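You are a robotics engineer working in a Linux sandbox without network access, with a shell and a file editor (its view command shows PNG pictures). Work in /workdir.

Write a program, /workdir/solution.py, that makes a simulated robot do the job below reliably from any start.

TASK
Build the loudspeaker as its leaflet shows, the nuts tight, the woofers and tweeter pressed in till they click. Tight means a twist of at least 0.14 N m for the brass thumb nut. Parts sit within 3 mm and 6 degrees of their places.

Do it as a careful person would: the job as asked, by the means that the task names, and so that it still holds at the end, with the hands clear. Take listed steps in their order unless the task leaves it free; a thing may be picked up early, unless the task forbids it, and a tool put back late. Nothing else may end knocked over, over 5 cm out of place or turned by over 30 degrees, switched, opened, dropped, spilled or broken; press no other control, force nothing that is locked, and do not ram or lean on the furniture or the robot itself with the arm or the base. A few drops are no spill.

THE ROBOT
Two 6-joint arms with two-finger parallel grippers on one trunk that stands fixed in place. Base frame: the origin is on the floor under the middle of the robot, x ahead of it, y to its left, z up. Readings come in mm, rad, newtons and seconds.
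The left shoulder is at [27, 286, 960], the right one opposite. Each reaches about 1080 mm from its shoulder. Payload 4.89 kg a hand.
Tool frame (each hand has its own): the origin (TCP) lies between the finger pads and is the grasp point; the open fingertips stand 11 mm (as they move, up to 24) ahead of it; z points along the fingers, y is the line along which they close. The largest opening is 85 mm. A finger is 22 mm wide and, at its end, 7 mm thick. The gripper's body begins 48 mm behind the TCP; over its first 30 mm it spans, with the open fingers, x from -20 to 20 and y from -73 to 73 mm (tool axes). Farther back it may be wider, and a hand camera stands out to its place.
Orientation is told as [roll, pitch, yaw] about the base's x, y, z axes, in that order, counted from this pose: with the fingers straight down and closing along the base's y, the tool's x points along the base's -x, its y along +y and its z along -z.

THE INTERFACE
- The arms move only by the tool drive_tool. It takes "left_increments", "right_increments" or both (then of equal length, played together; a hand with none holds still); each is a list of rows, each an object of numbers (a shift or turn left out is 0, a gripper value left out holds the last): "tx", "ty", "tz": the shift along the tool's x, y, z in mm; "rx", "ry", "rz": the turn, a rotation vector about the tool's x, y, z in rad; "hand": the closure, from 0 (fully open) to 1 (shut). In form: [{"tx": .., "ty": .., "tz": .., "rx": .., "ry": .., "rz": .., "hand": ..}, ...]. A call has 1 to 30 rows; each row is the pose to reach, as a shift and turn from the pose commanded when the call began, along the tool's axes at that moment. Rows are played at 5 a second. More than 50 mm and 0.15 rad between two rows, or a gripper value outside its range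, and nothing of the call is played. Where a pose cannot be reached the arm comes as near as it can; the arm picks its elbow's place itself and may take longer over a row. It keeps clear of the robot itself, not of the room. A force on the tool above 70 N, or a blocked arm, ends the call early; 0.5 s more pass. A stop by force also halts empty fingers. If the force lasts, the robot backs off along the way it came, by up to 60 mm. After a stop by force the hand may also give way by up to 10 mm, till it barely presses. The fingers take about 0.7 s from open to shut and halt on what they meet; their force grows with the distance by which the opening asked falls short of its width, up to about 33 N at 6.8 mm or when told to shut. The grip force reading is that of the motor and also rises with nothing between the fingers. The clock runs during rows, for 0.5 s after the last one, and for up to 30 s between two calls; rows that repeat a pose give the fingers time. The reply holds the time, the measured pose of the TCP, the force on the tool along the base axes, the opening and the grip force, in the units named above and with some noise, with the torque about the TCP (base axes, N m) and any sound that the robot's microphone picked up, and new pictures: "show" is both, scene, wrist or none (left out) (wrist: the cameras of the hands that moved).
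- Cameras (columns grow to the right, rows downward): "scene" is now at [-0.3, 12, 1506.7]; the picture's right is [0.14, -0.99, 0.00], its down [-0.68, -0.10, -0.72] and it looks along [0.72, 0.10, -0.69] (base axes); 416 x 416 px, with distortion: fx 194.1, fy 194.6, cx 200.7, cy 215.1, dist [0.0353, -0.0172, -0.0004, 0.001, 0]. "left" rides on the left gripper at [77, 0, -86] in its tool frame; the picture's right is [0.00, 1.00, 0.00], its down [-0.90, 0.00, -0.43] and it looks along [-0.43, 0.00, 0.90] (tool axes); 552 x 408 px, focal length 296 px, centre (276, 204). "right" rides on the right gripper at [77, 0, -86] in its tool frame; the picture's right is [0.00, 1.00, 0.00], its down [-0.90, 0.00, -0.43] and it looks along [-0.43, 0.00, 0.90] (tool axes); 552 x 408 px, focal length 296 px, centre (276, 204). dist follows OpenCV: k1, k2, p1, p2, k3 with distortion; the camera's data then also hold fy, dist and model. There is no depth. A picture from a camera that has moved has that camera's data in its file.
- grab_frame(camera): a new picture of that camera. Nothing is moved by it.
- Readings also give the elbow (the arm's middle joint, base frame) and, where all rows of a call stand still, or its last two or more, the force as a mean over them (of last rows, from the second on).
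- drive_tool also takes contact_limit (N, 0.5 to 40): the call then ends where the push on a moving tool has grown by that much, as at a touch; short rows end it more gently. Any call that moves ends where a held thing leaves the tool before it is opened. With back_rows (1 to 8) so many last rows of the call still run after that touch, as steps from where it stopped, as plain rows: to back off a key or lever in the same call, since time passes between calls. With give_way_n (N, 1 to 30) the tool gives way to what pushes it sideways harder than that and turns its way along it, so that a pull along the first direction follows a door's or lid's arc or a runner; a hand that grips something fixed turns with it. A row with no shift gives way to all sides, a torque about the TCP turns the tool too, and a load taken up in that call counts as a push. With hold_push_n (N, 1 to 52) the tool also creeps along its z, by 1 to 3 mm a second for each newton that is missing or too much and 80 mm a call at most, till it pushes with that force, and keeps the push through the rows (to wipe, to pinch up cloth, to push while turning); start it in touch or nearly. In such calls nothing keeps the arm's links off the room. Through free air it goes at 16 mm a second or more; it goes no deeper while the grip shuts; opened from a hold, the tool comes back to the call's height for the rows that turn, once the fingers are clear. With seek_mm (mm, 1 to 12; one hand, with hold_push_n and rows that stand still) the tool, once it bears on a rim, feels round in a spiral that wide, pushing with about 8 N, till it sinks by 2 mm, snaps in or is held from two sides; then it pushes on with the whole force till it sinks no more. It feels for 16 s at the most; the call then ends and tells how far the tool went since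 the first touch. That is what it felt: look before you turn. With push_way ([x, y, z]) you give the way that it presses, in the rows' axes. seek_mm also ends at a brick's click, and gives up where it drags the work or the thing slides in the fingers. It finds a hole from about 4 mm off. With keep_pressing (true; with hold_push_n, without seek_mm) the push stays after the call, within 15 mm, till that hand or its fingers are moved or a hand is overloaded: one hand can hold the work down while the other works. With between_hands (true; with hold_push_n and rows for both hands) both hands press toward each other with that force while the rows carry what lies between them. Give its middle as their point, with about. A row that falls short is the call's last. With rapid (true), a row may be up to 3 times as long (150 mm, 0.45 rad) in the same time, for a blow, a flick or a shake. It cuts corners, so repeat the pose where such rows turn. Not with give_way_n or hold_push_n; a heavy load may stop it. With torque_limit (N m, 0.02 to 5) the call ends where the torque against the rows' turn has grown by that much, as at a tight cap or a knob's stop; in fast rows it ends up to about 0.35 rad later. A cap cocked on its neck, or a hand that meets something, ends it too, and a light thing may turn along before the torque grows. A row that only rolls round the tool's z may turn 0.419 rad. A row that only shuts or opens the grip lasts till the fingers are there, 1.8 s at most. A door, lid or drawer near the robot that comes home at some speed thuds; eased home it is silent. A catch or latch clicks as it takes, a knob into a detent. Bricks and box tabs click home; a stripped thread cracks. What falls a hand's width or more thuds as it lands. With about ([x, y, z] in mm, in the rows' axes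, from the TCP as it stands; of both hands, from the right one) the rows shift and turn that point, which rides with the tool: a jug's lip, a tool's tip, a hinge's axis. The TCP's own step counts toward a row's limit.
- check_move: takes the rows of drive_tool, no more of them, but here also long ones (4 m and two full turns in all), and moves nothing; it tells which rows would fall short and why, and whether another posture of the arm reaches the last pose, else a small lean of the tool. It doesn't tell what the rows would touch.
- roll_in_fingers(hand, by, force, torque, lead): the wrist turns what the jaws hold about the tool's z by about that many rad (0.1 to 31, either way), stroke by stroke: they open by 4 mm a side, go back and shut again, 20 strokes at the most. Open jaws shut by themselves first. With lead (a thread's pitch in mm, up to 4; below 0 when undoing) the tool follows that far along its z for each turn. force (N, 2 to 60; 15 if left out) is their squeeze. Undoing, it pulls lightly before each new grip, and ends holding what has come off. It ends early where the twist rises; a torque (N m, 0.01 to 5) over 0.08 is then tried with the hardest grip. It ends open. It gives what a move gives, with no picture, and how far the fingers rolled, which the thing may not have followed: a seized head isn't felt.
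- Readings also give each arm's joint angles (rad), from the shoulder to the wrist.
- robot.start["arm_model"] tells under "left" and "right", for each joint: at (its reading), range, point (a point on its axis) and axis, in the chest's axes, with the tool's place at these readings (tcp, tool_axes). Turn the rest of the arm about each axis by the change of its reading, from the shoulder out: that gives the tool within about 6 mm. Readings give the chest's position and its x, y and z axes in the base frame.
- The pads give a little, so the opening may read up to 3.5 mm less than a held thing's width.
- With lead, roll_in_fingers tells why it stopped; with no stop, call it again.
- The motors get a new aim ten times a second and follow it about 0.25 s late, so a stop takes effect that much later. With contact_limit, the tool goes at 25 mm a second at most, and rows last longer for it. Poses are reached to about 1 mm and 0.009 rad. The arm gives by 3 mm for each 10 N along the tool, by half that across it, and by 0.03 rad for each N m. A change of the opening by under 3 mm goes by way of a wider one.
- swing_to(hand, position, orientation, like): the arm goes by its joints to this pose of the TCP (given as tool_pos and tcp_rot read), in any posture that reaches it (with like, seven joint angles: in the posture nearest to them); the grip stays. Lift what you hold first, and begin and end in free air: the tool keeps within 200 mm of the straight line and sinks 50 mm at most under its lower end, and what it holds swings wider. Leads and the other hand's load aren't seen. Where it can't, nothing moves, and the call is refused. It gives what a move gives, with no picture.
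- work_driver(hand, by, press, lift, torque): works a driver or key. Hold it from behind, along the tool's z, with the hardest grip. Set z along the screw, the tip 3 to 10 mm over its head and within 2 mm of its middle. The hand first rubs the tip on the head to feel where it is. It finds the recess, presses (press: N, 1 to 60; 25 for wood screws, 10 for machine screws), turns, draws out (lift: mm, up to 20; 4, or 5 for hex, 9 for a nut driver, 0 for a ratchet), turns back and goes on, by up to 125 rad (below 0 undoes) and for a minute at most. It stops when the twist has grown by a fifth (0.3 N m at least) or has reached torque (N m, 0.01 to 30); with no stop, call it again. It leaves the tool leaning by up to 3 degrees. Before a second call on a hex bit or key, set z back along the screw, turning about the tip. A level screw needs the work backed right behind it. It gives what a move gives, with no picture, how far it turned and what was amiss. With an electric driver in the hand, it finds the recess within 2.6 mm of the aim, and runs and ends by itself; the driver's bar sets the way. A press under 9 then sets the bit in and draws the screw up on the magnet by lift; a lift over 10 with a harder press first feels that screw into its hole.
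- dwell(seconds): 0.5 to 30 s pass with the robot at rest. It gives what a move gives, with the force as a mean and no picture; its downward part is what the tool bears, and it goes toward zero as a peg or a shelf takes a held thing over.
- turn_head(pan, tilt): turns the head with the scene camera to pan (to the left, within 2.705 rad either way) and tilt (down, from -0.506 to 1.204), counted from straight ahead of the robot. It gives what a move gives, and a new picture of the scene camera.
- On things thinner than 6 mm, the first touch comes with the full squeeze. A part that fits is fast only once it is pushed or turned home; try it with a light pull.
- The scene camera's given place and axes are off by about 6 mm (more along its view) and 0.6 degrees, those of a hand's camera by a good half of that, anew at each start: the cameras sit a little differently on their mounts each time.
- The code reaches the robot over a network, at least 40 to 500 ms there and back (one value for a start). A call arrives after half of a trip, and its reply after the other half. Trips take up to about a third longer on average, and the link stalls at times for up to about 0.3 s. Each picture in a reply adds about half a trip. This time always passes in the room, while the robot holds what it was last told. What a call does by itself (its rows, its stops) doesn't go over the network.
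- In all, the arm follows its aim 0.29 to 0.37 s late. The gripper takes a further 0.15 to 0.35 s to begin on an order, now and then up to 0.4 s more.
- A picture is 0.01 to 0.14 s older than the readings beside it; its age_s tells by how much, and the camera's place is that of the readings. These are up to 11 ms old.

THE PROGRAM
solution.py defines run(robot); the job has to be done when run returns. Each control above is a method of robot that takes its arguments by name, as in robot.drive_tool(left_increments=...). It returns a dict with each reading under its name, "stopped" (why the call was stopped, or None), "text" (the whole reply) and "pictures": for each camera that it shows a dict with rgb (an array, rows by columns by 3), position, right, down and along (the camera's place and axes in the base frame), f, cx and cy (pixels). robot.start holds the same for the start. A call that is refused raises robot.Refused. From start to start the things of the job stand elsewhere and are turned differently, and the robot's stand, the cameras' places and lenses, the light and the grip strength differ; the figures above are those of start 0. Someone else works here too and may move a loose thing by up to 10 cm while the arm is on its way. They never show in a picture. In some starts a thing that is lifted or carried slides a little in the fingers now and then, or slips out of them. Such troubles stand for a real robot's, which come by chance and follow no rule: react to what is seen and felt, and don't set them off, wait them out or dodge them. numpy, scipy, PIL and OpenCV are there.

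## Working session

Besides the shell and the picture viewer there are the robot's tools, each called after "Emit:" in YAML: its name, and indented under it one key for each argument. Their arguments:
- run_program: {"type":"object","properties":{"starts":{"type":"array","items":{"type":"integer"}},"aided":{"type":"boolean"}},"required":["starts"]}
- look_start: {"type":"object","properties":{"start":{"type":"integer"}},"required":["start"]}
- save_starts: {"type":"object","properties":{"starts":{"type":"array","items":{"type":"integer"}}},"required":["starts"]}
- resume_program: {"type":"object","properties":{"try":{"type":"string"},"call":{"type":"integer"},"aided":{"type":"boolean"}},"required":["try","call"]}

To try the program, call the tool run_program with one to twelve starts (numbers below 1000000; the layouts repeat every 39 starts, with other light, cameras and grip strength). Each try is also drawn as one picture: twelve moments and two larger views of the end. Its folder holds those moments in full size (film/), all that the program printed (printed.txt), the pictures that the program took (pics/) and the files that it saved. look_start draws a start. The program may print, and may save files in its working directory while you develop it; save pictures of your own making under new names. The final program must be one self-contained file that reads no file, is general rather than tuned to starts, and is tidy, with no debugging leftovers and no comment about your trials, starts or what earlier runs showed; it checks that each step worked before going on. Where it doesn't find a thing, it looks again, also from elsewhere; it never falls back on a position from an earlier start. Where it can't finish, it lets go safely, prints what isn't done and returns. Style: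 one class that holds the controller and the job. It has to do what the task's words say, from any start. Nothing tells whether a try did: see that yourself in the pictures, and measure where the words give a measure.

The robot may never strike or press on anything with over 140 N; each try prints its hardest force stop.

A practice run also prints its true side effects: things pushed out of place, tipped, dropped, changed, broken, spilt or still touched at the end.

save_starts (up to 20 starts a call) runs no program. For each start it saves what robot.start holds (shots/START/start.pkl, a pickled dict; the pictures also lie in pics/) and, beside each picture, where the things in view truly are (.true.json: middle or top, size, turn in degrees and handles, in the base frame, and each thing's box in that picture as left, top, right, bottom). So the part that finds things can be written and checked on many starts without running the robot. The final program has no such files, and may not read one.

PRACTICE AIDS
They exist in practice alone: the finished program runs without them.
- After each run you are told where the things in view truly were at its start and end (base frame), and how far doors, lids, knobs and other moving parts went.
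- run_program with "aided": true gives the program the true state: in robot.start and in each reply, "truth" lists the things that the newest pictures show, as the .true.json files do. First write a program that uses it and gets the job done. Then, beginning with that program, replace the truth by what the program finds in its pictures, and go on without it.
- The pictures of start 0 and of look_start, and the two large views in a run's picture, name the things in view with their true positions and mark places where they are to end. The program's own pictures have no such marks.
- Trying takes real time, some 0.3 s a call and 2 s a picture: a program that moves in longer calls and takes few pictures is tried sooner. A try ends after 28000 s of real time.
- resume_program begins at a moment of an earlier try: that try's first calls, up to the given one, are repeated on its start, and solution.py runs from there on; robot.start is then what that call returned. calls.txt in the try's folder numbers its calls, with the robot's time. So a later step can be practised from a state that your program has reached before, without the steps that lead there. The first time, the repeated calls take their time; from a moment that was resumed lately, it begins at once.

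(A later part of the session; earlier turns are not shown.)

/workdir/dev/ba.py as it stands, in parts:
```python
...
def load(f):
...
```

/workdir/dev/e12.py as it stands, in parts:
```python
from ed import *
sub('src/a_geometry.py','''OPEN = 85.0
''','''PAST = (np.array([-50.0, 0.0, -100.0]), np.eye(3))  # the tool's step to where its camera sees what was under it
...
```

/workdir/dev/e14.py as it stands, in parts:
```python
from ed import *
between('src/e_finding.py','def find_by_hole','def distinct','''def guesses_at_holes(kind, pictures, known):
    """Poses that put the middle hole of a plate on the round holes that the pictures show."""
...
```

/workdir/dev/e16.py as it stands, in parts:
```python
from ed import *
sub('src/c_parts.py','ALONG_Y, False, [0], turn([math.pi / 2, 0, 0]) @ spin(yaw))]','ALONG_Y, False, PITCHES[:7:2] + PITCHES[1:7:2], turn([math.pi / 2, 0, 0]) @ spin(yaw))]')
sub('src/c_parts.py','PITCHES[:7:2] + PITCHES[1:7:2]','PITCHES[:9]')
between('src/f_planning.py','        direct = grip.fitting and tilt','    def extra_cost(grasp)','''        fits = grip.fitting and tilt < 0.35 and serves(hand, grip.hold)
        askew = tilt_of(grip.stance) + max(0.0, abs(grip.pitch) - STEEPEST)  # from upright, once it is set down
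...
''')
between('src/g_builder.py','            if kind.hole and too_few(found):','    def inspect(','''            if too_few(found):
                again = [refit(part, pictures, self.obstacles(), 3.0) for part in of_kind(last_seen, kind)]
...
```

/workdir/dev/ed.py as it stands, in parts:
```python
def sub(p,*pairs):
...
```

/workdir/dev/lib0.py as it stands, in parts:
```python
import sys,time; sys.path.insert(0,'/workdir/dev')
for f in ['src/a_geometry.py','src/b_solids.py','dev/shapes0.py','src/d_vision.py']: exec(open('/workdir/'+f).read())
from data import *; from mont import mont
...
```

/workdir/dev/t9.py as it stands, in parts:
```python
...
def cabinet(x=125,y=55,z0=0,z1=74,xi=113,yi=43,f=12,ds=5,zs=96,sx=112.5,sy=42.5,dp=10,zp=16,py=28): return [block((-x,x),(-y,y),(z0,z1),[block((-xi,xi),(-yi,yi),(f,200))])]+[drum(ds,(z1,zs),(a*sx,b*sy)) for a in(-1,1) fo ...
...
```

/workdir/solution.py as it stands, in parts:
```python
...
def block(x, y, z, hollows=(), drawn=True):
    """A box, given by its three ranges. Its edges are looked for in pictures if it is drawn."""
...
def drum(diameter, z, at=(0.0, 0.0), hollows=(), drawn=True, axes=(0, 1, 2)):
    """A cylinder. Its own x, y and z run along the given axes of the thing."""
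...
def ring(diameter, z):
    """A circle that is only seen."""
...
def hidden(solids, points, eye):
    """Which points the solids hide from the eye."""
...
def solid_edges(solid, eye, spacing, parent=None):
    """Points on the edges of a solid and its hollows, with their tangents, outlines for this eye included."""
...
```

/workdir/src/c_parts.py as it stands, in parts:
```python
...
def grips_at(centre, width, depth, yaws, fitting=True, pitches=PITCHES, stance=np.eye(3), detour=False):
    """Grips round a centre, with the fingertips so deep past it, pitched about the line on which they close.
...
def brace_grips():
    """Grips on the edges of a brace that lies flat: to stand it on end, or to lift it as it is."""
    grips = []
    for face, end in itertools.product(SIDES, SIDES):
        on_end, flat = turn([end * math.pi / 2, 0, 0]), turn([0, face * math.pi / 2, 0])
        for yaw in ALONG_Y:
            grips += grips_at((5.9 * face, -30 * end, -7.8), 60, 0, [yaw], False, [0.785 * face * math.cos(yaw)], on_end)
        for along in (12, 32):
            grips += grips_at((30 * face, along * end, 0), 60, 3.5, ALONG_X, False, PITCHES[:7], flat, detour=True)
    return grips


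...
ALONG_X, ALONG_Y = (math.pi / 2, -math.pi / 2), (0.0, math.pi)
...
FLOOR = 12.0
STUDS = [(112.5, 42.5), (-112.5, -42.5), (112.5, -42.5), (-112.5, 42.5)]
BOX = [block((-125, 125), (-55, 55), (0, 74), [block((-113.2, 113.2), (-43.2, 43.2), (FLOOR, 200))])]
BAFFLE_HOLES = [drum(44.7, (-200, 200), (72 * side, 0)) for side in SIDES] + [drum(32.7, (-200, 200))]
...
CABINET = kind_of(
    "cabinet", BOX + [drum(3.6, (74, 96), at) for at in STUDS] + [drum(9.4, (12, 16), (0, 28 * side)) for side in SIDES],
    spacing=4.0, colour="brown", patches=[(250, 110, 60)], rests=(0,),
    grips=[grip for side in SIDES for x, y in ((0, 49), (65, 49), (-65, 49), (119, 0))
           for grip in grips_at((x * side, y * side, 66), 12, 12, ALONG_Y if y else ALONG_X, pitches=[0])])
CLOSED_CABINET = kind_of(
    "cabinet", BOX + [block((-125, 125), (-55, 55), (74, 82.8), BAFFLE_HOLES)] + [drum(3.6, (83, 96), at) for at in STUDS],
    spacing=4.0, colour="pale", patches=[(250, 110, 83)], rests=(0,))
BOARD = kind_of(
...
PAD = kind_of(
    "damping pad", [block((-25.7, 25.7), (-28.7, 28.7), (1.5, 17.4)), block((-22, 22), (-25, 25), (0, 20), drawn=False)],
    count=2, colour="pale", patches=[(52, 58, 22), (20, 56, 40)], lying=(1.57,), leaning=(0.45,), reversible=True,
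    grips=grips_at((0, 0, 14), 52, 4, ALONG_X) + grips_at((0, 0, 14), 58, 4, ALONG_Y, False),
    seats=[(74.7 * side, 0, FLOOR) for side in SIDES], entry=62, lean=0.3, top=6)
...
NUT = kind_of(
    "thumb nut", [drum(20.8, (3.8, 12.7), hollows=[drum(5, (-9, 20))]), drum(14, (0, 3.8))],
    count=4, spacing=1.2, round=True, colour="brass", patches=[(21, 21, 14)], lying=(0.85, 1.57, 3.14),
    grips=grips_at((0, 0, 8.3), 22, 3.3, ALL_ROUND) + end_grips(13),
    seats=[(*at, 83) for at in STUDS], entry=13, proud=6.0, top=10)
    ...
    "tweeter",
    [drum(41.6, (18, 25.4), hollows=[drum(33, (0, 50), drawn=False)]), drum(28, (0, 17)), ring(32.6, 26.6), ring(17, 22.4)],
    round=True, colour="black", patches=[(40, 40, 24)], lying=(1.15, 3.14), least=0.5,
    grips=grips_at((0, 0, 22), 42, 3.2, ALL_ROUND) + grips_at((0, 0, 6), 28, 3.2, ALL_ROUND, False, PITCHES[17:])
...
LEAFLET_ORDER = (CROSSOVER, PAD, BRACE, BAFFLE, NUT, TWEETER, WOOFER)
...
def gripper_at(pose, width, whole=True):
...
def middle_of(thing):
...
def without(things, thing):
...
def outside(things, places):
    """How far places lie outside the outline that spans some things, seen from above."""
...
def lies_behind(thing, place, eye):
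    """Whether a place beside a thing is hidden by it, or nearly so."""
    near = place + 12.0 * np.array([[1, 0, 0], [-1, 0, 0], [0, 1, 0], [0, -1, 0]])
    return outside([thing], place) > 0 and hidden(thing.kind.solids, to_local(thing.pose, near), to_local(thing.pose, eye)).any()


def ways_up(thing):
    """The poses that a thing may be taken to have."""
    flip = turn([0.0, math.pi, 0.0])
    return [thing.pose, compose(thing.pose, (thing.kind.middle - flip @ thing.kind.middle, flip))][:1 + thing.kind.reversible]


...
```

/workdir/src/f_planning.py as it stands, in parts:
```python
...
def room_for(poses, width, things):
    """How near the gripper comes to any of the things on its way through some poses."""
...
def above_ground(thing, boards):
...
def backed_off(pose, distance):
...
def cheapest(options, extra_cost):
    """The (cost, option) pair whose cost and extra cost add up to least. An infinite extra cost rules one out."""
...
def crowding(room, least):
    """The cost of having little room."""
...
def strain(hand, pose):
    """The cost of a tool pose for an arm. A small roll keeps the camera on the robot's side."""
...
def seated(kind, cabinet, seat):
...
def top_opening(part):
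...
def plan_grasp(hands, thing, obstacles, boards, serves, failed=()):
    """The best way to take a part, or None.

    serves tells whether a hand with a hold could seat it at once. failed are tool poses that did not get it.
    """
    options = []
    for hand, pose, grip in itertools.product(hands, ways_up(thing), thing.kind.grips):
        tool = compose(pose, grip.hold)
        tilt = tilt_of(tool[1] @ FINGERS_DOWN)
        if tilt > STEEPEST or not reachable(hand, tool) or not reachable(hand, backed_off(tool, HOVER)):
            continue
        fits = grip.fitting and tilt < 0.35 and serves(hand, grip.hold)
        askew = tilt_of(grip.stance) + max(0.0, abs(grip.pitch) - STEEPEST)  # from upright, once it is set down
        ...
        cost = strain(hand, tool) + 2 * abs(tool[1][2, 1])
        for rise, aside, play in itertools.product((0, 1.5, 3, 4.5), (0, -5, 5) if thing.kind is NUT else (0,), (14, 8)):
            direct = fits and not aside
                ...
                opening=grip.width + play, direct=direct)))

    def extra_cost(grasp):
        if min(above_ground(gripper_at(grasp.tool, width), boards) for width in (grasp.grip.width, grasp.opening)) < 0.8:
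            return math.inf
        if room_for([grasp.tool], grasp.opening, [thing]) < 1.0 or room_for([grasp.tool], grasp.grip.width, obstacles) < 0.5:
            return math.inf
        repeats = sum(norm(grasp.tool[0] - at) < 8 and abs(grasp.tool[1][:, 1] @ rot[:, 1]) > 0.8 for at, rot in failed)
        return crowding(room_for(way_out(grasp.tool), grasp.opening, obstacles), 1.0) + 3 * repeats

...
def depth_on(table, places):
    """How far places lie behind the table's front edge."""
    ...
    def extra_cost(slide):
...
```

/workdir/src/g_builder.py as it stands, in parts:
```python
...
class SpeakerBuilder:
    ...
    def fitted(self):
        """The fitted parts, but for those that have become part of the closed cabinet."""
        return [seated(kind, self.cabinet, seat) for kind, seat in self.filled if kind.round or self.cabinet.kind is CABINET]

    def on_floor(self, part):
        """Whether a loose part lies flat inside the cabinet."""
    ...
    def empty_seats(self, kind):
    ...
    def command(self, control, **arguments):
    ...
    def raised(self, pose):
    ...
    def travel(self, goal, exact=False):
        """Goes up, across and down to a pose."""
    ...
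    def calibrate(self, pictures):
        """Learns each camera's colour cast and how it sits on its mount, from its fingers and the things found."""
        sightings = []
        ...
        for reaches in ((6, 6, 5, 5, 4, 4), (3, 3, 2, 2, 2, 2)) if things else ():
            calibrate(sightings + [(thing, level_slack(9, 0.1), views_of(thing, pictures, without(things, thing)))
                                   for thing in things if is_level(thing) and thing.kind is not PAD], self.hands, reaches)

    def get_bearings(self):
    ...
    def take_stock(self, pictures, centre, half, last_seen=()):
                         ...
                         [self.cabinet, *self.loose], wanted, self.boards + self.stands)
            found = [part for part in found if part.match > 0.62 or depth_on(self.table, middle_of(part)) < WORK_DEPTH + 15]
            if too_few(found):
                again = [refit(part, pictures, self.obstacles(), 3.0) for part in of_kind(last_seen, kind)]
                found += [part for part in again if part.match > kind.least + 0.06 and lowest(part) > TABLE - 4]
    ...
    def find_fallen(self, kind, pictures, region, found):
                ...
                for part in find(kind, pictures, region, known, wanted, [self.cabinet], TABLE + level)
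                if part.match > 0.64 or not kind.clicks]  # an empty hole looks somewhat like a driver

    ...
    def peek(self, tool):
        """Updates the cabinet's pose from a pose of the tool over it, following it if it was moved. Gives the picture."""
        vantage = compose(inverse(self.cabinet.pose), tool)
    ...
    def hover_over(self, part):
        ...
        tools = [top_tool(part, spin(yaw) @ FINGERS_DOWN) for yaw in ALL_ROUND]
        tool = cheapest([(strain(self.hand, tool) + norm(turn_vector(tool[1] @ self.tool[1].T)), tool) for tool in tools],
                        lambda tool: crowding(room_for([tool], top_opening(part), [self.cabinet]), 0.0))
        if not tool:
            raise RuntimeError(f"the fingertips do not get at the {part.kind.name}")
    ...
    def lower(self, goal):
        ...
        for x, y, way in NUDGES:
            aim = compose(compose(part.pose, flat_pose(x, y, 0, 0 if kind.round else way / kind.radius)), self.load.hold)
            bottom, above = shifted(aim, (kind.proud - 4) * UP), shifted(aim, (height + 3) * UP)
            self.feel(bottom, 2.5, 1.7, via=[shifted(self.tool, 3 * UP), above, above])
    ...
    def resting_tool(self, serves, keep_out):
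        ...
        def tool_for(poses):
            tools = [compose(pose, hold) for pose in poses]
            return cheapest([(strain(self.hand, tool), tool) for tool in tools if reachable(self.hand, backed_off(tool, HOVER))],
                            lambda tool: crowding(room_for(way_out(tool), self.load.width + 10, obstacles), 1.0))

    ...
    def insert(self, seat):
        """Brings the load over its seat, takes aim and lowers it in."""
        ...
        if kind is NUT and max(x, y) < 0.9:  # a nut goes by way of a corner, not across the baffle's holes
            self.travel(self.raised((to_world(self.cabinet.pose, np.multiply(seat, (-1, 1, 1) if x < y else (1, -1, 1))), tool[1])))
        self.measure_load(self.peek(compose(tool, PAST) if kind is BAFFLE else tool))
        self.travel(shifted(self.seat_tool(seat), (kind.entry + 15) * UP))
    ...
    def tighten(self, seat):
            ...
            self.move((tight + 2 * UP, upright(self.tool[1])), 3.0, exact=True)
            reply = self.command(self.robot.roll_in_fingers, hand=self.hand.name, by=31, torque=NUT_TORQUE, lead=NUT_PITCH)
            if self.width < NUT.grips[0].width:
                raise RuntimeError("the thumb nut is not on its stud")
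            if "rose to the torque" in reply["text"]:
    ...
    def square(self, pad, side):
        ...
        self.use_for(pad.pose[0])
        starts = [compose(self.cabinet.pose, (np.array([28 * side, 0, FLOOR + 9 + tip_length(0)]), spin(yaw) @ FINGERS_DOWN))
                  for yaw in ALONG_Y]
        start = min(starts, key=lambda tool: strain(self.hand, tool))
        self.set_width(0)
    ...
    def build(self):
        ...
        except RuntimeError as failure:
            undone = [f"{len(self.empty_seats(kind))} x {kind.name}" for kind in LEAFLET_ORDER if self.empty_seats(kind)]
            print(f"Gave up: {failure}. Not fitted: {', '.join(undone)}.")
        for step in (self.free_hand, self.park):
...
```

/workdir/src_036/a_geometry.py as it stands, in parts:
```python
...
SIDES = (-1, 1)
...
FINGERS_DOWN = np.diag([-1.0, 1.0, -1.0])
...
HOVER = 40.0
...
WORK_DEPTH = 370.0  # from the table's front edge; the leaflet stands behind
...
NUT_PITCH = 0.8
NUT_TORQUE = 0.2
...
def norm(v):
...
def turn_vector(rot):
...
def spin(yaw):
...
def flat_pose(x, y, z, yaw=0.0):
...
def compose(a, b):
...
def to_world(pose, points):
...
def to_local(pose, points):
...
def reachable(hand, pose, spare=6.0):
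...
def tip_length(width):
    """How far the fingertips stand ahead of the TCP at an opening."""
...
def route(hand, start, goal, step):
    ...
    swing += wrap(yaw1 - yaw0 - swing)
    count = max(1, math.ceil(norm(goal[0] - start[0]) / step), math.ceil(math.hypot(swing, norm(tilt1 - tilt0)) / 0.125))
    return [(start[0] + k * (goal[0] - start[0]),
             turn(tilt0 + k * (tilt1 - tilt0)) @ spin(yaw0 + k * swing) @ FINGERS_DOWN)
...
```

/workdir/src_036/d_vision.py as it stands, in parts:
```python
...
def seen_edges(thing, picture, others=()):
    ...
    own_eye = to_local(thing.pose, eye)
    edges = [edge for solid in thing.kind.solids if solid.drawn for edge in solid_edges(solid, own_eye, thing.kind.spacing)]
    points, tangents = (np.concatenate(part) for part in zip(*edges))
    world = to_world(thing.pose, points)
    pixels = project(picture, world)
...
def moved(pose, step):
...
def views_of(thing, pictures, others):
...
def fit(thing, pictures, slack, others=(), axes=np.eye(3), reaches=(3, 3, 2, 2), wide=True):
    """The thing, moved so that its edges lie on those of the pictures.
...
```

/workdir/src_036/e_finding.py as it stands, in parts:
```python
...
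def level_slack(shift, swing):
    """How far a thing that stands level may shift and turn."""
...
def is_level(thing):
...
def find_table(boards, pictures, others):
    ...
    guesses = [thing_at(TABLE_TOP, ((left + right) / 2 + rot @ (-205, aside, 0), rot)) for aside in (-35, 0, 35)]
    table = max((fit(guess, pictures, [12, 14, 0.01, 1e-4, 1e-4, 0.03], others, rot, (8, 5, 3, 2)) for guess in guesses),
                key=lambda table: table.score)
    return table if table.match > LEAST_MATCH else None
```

```bash
cd /workdir/dev && cat > e17.py <<'E'
from ed import *
sub('src/a_geometry.py',
"""    count = max(1, math.ceil(norm(goal[0] - start[0]) / step), math.ceil(math.hypot(swing, norm(tilt1 - tilt0)) / 0.125))
""","""    count = math.ceil(max(1, norm(goal[0] - start[0]) / step, math.hypot(swing, norm(tilt1 - tilt0)) / 0.125))
""")
sub('src/c_parts.py',
"""            grips += grips_at((5.9 * face, -30 * end, -7.8), 60, 0, [yaw], False, [0.785 * face * math.cos(yaw)], on_end)
""","""            pitch = 0.785 * face * math.cos(yaw)
            grips += grips_at((5.9 * face, -30 * end, -7.8), 60, 0, [yaw], False, [pitch], on_end)
""",
"""    "cabinet", BOX + [drum(3.6, (74, 96), at) for at in STUDS] + [drum(9.4, (12, 16), (0, 28 * side)) for side in SIDES],
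""","""    "cabinet",
    BOX + [drum(3.6, (74, 96), at) for at in STUDS] + [drum(9.4, (12, 16), (0, 28 * side)) for side in SIDES],
""",
"""    "cabinet", BOX + [block((-125, 125), (-55, 55), (74, 82.8), BAFFLE_HOLES)] + [drum(3.6, (83, 96), at) for at in STUDS],
""","""    "cabinet",
    BOX + [block((-125, 125), (-55, 55), (74, 82.8), BAFFLE_HOLES)] + [drum(3.6, (83, 96), at) for at in STUDS],
""",
"""    "damping pad", [block((-25.7""","""    "damping pad",
    [block((-25.7""",
"""drum(28, (0, 17)), ring(32.6, 26.6), ring(17, 22.4)],""","""drum(28, (0, 17)),
     ring(32.6, 26.6), ring(17, 22.4)],""",
"""    near = place + 12.0 * np.array([[1, 0, 0], [-1, 0, 0], [0, 1, 0], [0, -1, 0]])
    return outside([thing], place) > 0 and hidden(thing.kind.solids, to_local(thing.pose, near), to_local(thing.pose, eye)).any()
""","""    near = to_local(thing.pose, place + 12.0 * np.array([[1, 0, 0], [-1, 0, 0], [0, 1, 0], [0, -1, 0]]))
    return outside([thing], place) > 0 and hidden(thing.kind.solids, near, to_local(thing.pose, eye)).any()
""",
"""    return [thing.pose, compose(thing.pose, (thing.kind.middle - flip @ thing.kind.middle, flip))][:1 + thing.kind.reversible]
""","""    flipped = compose(thing.pose, (thing.kind.middle - flip @ thing.kind.middle, flip))
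    return [thing.pose, flipped] if thing.kind.reversible else [thing.pose]
""")
sub('src/d_vision.py',
"""    edges = [edge for solid in thing.kind.solids if solid.drawn for edge in solid_edges(solid, own_eye, thing.kind.spacing)]
""","""    edges = [edge for solid in thing.kind.solids if solid.drawn
             for edge in solid_edges(solid, own_eye, thing.kind.spacing)]
""")
sub('src/e_finding.py',
"""    table = max((fit(guess, pictures, [12, 14, 0.01, 1e-4, 1e-4, 0.03], others, rot, (8, 5, 3, 2)) for guess in guesses),
                key=lambda table: table.score)
""","""    tables = [fit(guess, pictures, [12, 14, 0.01, 1e-4, 1e-4, 0.03], others, rot, (8, 5, 3, 2)) for guess in guesses]
    table = max(tables, key=lambda table: table.score)
""")
sub('src/f_planning.py',
"""    options = []
    for hand, pose, grip in itertools.product(hands, ways_up(thing), thing.kind.grips):
""","""    options, asides = [], (0, -5, 5) if thing.kind is NUT else (0,)
    for hand, pose, grip in itertools.product(hands, ways_up(thing), thing.kind.grips):
""",
"(0, 1.5, 3, 4.5), (0, -5, 5) if thing.kind is NUT else (0,), (14, 8)):","(0, 1.5, 3, 4.5), asides, (14, 8)):",
"""        if min(above_ground(gripper_at(grasp.tool, width), boards) for width in (grasp.grip.width, grasp.opening)) < 0.8:
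            return math.inf
        if room_for([grasp.tool], grasp.opening, [thing]) < 1.0 or room_for([grasp.tool], grasp.grip.width, obstacles) < 0.5:
            return math.inf
""","""        if (any(above_ground(gripper_at(grasp.tool, width), boards) < 0.8 for width in (grasp.grip.width, grasp.opening))
                or room_for([grasp.tool], grasp.opening, [thing]) < 1.0
                or room_for([grasp.tool], grasp.grip.width, obstacles) < 0.5):
            return math.inf
""",
"""    def extra_cost(grasp):
        if (any(above_ground(gripper_at(grasp.tool, width), boards) < 0.8 for width in (grasp.grip.width, grasp.opening))
""","""    def extra_cost(grasp):
        widths = grasp.grip.width, grasp.opening
        if (any(above_ground(gripper_at(grasp.tool, width), boards) < 0.8 for width in widths)
""")
sub('src/g_builder.py',
"""        return [seated(kind, self.cabinet, seat) for kind, seat in self.filled if kind.round or self.cabinet.kind is CABINET]
""","""        return [seated(kind, self.cabinet, seat) for kind, seat in self.filled
                if kind.round or self.cabinet.kind is CABINET]
""",
"""            calibrate(sightings + [(thing, level_slack(9, 0.1), views_of(thing, pictures, without(things, thing)))
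                                   for thing in things if is_level(thing) and thing.kind is not PAD], self.hands, reaches)
""","""            marks = [(thing, level_slack(9, 0.1), views_of(thing, pictures, without(things, thing)))
                     for thing in things if is_level(thing) and thing.kind is not PAD]
            calibrate(sightings + marks, self.hands, reaches)
""",
"""            found = [part for part in found if part.match > 0.62 or depth_on(self.table, middle_of(part)) < WORK_DEPTH + 15]
""","""            found = [part for part in found
                     if part.match > 0.62 or depth_on(self.table, middle_of(part)) < WORK_DEPTH + 15]
""",
'''"""Updates the cabinet's pose from a pose of the tool over it, following it if it was moved. Gives the picture."""''',
'''"""Sees the cabinet anew from a pose of the tool over it, following it if it was moved. Gives the picture."""''',
"""        tool = cheapest([(strain(self.hand, tool) + norm(turn_vector(tool[1] @ self.tool[1].T)), tool) for tool in tools],
                        lambda tool: crowding(room_for([tool], top_opening(part), [self.cabinet]), 0.0))
""","""        options = [(strain(self.hand, tool) + norm(turn_vector(tool[1] @ self.tool[1].T)), tool) for tool in tools]
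        tool = cheapest(options, lambda tool: crowding(room_for([tool], top_opening(part), [self.cabinet]), 0.0))
""",
"""            aim = compose(compose(part.pose, flat_pose(x, y, 0, 0 if kind.round else way / kind.radius)), self.load.hold)
""","""            nudge = flat_pose(x, y, 0, 0 if kind.round else way / kind.radius)
            aim = compose(compose(part.pose, nudge), self.load.hold)
""",
"""            return cheapest([(strain(self.hand, tool), tool) for tool in tools if reachable(self.hand, backed_off(tool, HOVER))],
""","""            tools = [tool for tool in tools if reachable(self.hand, backed_off(tool, HOVER))]
            return cheapest([(strain(self.hand, tool), tool) for tool in tools],
""",
"""            self.travel(self.raised((to_world(self.cabinet.pose, np.multiply(seat, (-1, 1, 1) if x < y else (1, -1, 1))), tool[1])))
""","""            corner = np.multiply(seat, (-1, 1, 1) if x < y else (1, -1, 1))
            self.travel(self.raised((to_world(self.cabinet.pose, corner), tool[1])))
""",
"""            reply = self.command(self.robot.roll_in_fingers, hand=self.hand.name, by=31, torque=NUT_TORQUE, lead=NUT_PITCH)
""","""            reply = self.command(self.robot.roll_in_fingers, hand=self.hand.name, by=31, torque=NUT_TORQUE,
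                                 lead=NUT_PITCH)
""",
"""        starts = [compose(self.cabinet.pose, (np.array([28 * side, 0, FLOOR + 9 + tip_length(0)]), spin(yaw) @ FINGERS_DOWN))
                  for yaw in ALONG_Y]
""","""        beside = np.array([28 * side, 0, FLOOR + 9 + tip_length(0)])
        starts = [compose(self.cabinet.pose, (beside, spin(yaw) @ FINGERS_DOWN)) for yaw in ALONG_Y]
""",
"""            undone = [f"{len(self.empty_seats(kind))} x {kind.name}" for kind in LEAFLET_ORDER if self.empty_seats(kind)]
""","""            undone = [f"{len(self.empty_seats(kind))} x {kind.name}" for kind in filter(self.empty_seats, LEAFLET_ORDER)]
""",
"""[f"{len(self.empty_seats(kind))} x {kind.name}" for kind in filter(self.empty_seats, LEAFLET_ORDER)]""",
"""[f"{len(self.empty_seats(kind))} x {kind.name}"
                      for kind in LEAFLET_ORDER if self.empty_seats(kind)]""",
"part.match > 0.64 or not kind.clicks","part.match > 0.6 or not kind.clicks")
E
python e17.py && cd .. && dev/build.sh final && awk 'length>120' solution.py; python - <<'E'
import ast,builtins,symtable
s=open('/workdir/solution.py').read()
import importlib.util,sys
sys.path.insert(0,'/workdir')
import solution as S
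# undefined globals check
def walk(t):
    for sym in t.get_symbols():
        if sym.is_global() and sym.is_referenced() and not hasattr(S,sym.get_name()) and not hasattr(builtins,sym.get_name()):
            print('undefined',t.get_name(),sym.get_name())
    for c in t.get_children(): walk(c)
walk(symtable.symtable(s,'s','exec'))
print('ok')
E
cat dev/lib.py; ls dev | tail -50
```

```text
1903 solution.py
undefined top k
undefined top side
undefined top at
undefined top x
undefined top y
undefined top grip
undefined top face
ok
import sys,time,glob,pickle,copy; sys.path.insert(0,'/workdir/dev')
for f in sorted(glob.glob('/workdir/src/*.py')): exec(compile(open(f).read(),f,'exec'))
from data import *; from mont import mont
np.set_printoptions(precision=2,suppress=True,linewidth=200)
NAME={'speaker cabinet':CABINET,'front baffle':BAFFLE,'cabinet brace':BRACE,'damping pad':PAD,'crossover board':CROSSOVER,'woofer':WOOFER,'tweeter':TWEETER,'brass thumb nut':NUT,'speaker parts board':BOARD,'speaker panel board':BOARD}
def mkhands(wall=flat_pose(0,2000,0)): return [hand_of('left',1,wall),hand_of('right',-1,wall)]
def mkpic(p,hands):
    h=p['hand']; rd=p['rd']; tool=(np.array(rd[h+'_tool_pos'],float),Rotation.from_euler('xyz',rd[h+'_tcp_rot']).as_matrix()@FINGERS_DOWN)
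    q=picture_of(p,hands[h=='right'],tool,rd[h+'_grip_width']); q.rgb=p['rgb']; q.tag=p.get('tag'); return q
def truth_things(P):
    T=[]
    for p in P:
        for t in p['truth']:
            if t['name'] not in NAME: continue
            k=NAME[t['name']]; c=np.array(t['centre'],float)
            if any(u.kind is k and norm(u.c-c)<8 for u in T): continue
            T.append(SimpleNamespace(kind=k,c=c,tilt=t['tilt'],t=t,pose=(c-k.middle,spin(math.radians(t['yaw'])))))
    return T
def draw(things,pic,scale=2,others=()):
    im=cv2.resize(pic.rgb[...,::-1],None,fx=scale,fy=scale,interpolation=cv2.INTER_CUBIC)
    for t in things:
        pts,_=seen_edges(t,pic,[o for o in list(things)+list(others) if o is not t])
        for u in (project(pic,to_world(t.pose,pts))+.5)*scale-.5: cv2.circle(im,tuple(np.round(u*16).astype(int)),int(8 if scale<4 else 16),(255,255,0),-1,cv2.LINE_AA,4)
    return im
def crop(im,pic,pt,half,scale):
    u=(project(pic,pt)+.5)*scale; return cv2.getRectSubPix(im,(2*half,2*half),tuple(map(float,u)))
def loaded(s):
    cal=pickle.load(open('/workdir/dev/cal.pk','rb')); P=get(s); hands=mkhands()
    for h in hands: h.mount=cal[s][0][h.name]
    pics=[mkpic(p,hands) for p in P]
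    for h in hands: h.grey=table_grey([p for p in pics if p.hand is h][:6])
    return P,pics
KINDS={k.name:k for k in (*LEAFLET_ORDER,BRACE.stand,BAFFLE.stand)}
class Lazy(dict):
    def __getitem__(self,k):
        s=dict.__getitem__(self,k); D=self.D
        p=picture_of(s['shot'],D['hands'][s['hand']=='right'],s['tool'],s['width']); p.rgb=s['shot']['rgb']; p.truth=s['truth']; p.where=s['where']; p.call=s['call']; p.width=s['width']
        p.cabinet=s['cabinet'] and thing_at(CLOSED_CABINET if s['cabinet'][1] else CABINET,s['cabinet'][0])
        p.fitted=[seated(KINDS[k],p.cabinet,z) for k,z in s['filled']]; p.loose=[thing_at(KINDS[k],q) for k,q in s['loose']]
        p.held=s['load'] and thing_at(KINDS[s['load'][0]],compose(s['tool'],inverse(s['load'][1])))
        if p.held: blank_out(p.clear,p,points_of(p.held))
        return p
    def items(self): return ((k,self[k]) for k in self)
    def near(self,c): return min(self,key=lambda k:abs(k-c))
@functools.lru_cache(2)
def ran(d):
    """pictures of a logged run, by call number"""
    D=pickle.load(open(glob.glob(f'/workdir/runs/{d}*/data.pkl')[-1],'rb')); pics=Lazy({s['call']:s for s in D['shots']}); pics.D=D
    D['boards']=[thing_at(BOARD,b) for b in D['boards']]; D['stands']=[thing_at(KINDS[k],q) for k,q in D['stands']]; D['table']=D['table'] and thing_at(TABLE_TOP,D['table'])
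    return SimpleNamespace(**D),pics
def report(t,T):
    u=min([u for u in T if u.kind is t.kind],key=lambda u:norm(u.c-middle_of(t)),default=None)
    if u is None: return f"{t.kind.name[:3]} ?? m{t.match:.2f}",9
    e=norm((u.c-middle_of(t))[:2 if t.kind is BOARD else 3]); ti=math.degrees(tilt_of(t.pose[1])); dy=0 if t.kind.round else math.degrees(wrap(yaw_of(t.pose[1])-yaw_of(u.pose[1]),math.pi))
    bad=e>2.5 or abs(ti-u.tilt)>6 or abs(dy)>4
    return f"{'**' if bad else ''}{t.kind.name[:3]} m{t.match:.2f}"+(f" e{e:.1f} T{ti:.0f}/{u.tilt} y{dy:.0f}" if bad or u.tilt else ''),bad
def builder(run,call):
    """a SpeakerBuilder with the beliefs at a picture"""
    D,P=ran(run); p=P[call]; s=SpeakerBuilder.__new__(SpeakerBuilder); rec=[r for r in D.shots if r['call']==call][0]
    s.hands=D.hands; s.hand=p.hand; s.table=D.table; s.boards=D.boards; s.stands=D.stands; s.cabinet=p.cabinet; s.loose=p.loose
    s.filled=[(KINDS[k],[x for x in KINDS[k].seats if tuple(x)==tuple(z)][0]) for k,z in rec['filled']]
    s.load=rec['load'] and SimpleNamespace(kind=KINDS[rec['load'][0]],hold=rec['load'][1],width=rec['load'][2])
    s.readings={p.hand.name+'_tool_pos':p.tool[0],p.hand.name+'_tcp_rot':Rotation.from_matrix(p.tool[1]@FINGERS_DOWN).as_euler('xyz'),p.hand.name+'_grip_width':p.width}
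    return s,P
def desc(t): return f"{t.kind.name[:5]}{middle_of(t).round(1)} y{math.degrees(yaw_of(t.pose[1])):.1f} T{math.degrees(tilt_of(t.pose[1])):.1f} m{t.match:.2f}"
rect.py
resume.py
s1.py
s2.py
s3.py
s4.py
shapes0.py
show.py
show2.py
t1.py
t10.py
t11.py
t12.py
t13.py
t2.py
t20.py
t21.py
t22.py
t23.py
t24.py
t25.py
t26.py
t27.py
t28.py
t29.py
t3.py
t30.py
t31.py
t32.py
t33.py
t34.py
t35.py
t36.py
t37.py
t38.py
t39.py
t4.py
t40.py
t41.py
t42.py
t43.py
t5.py
t6.py
t7.py
t8.py
t9.py
tab.py
top.py
wrap.py
x.py
```

```bash
cd /workdir && rm -rf src_037 && cp -r src src_037 && cp solution.py sol_037.py
```

```text
(no output)
```

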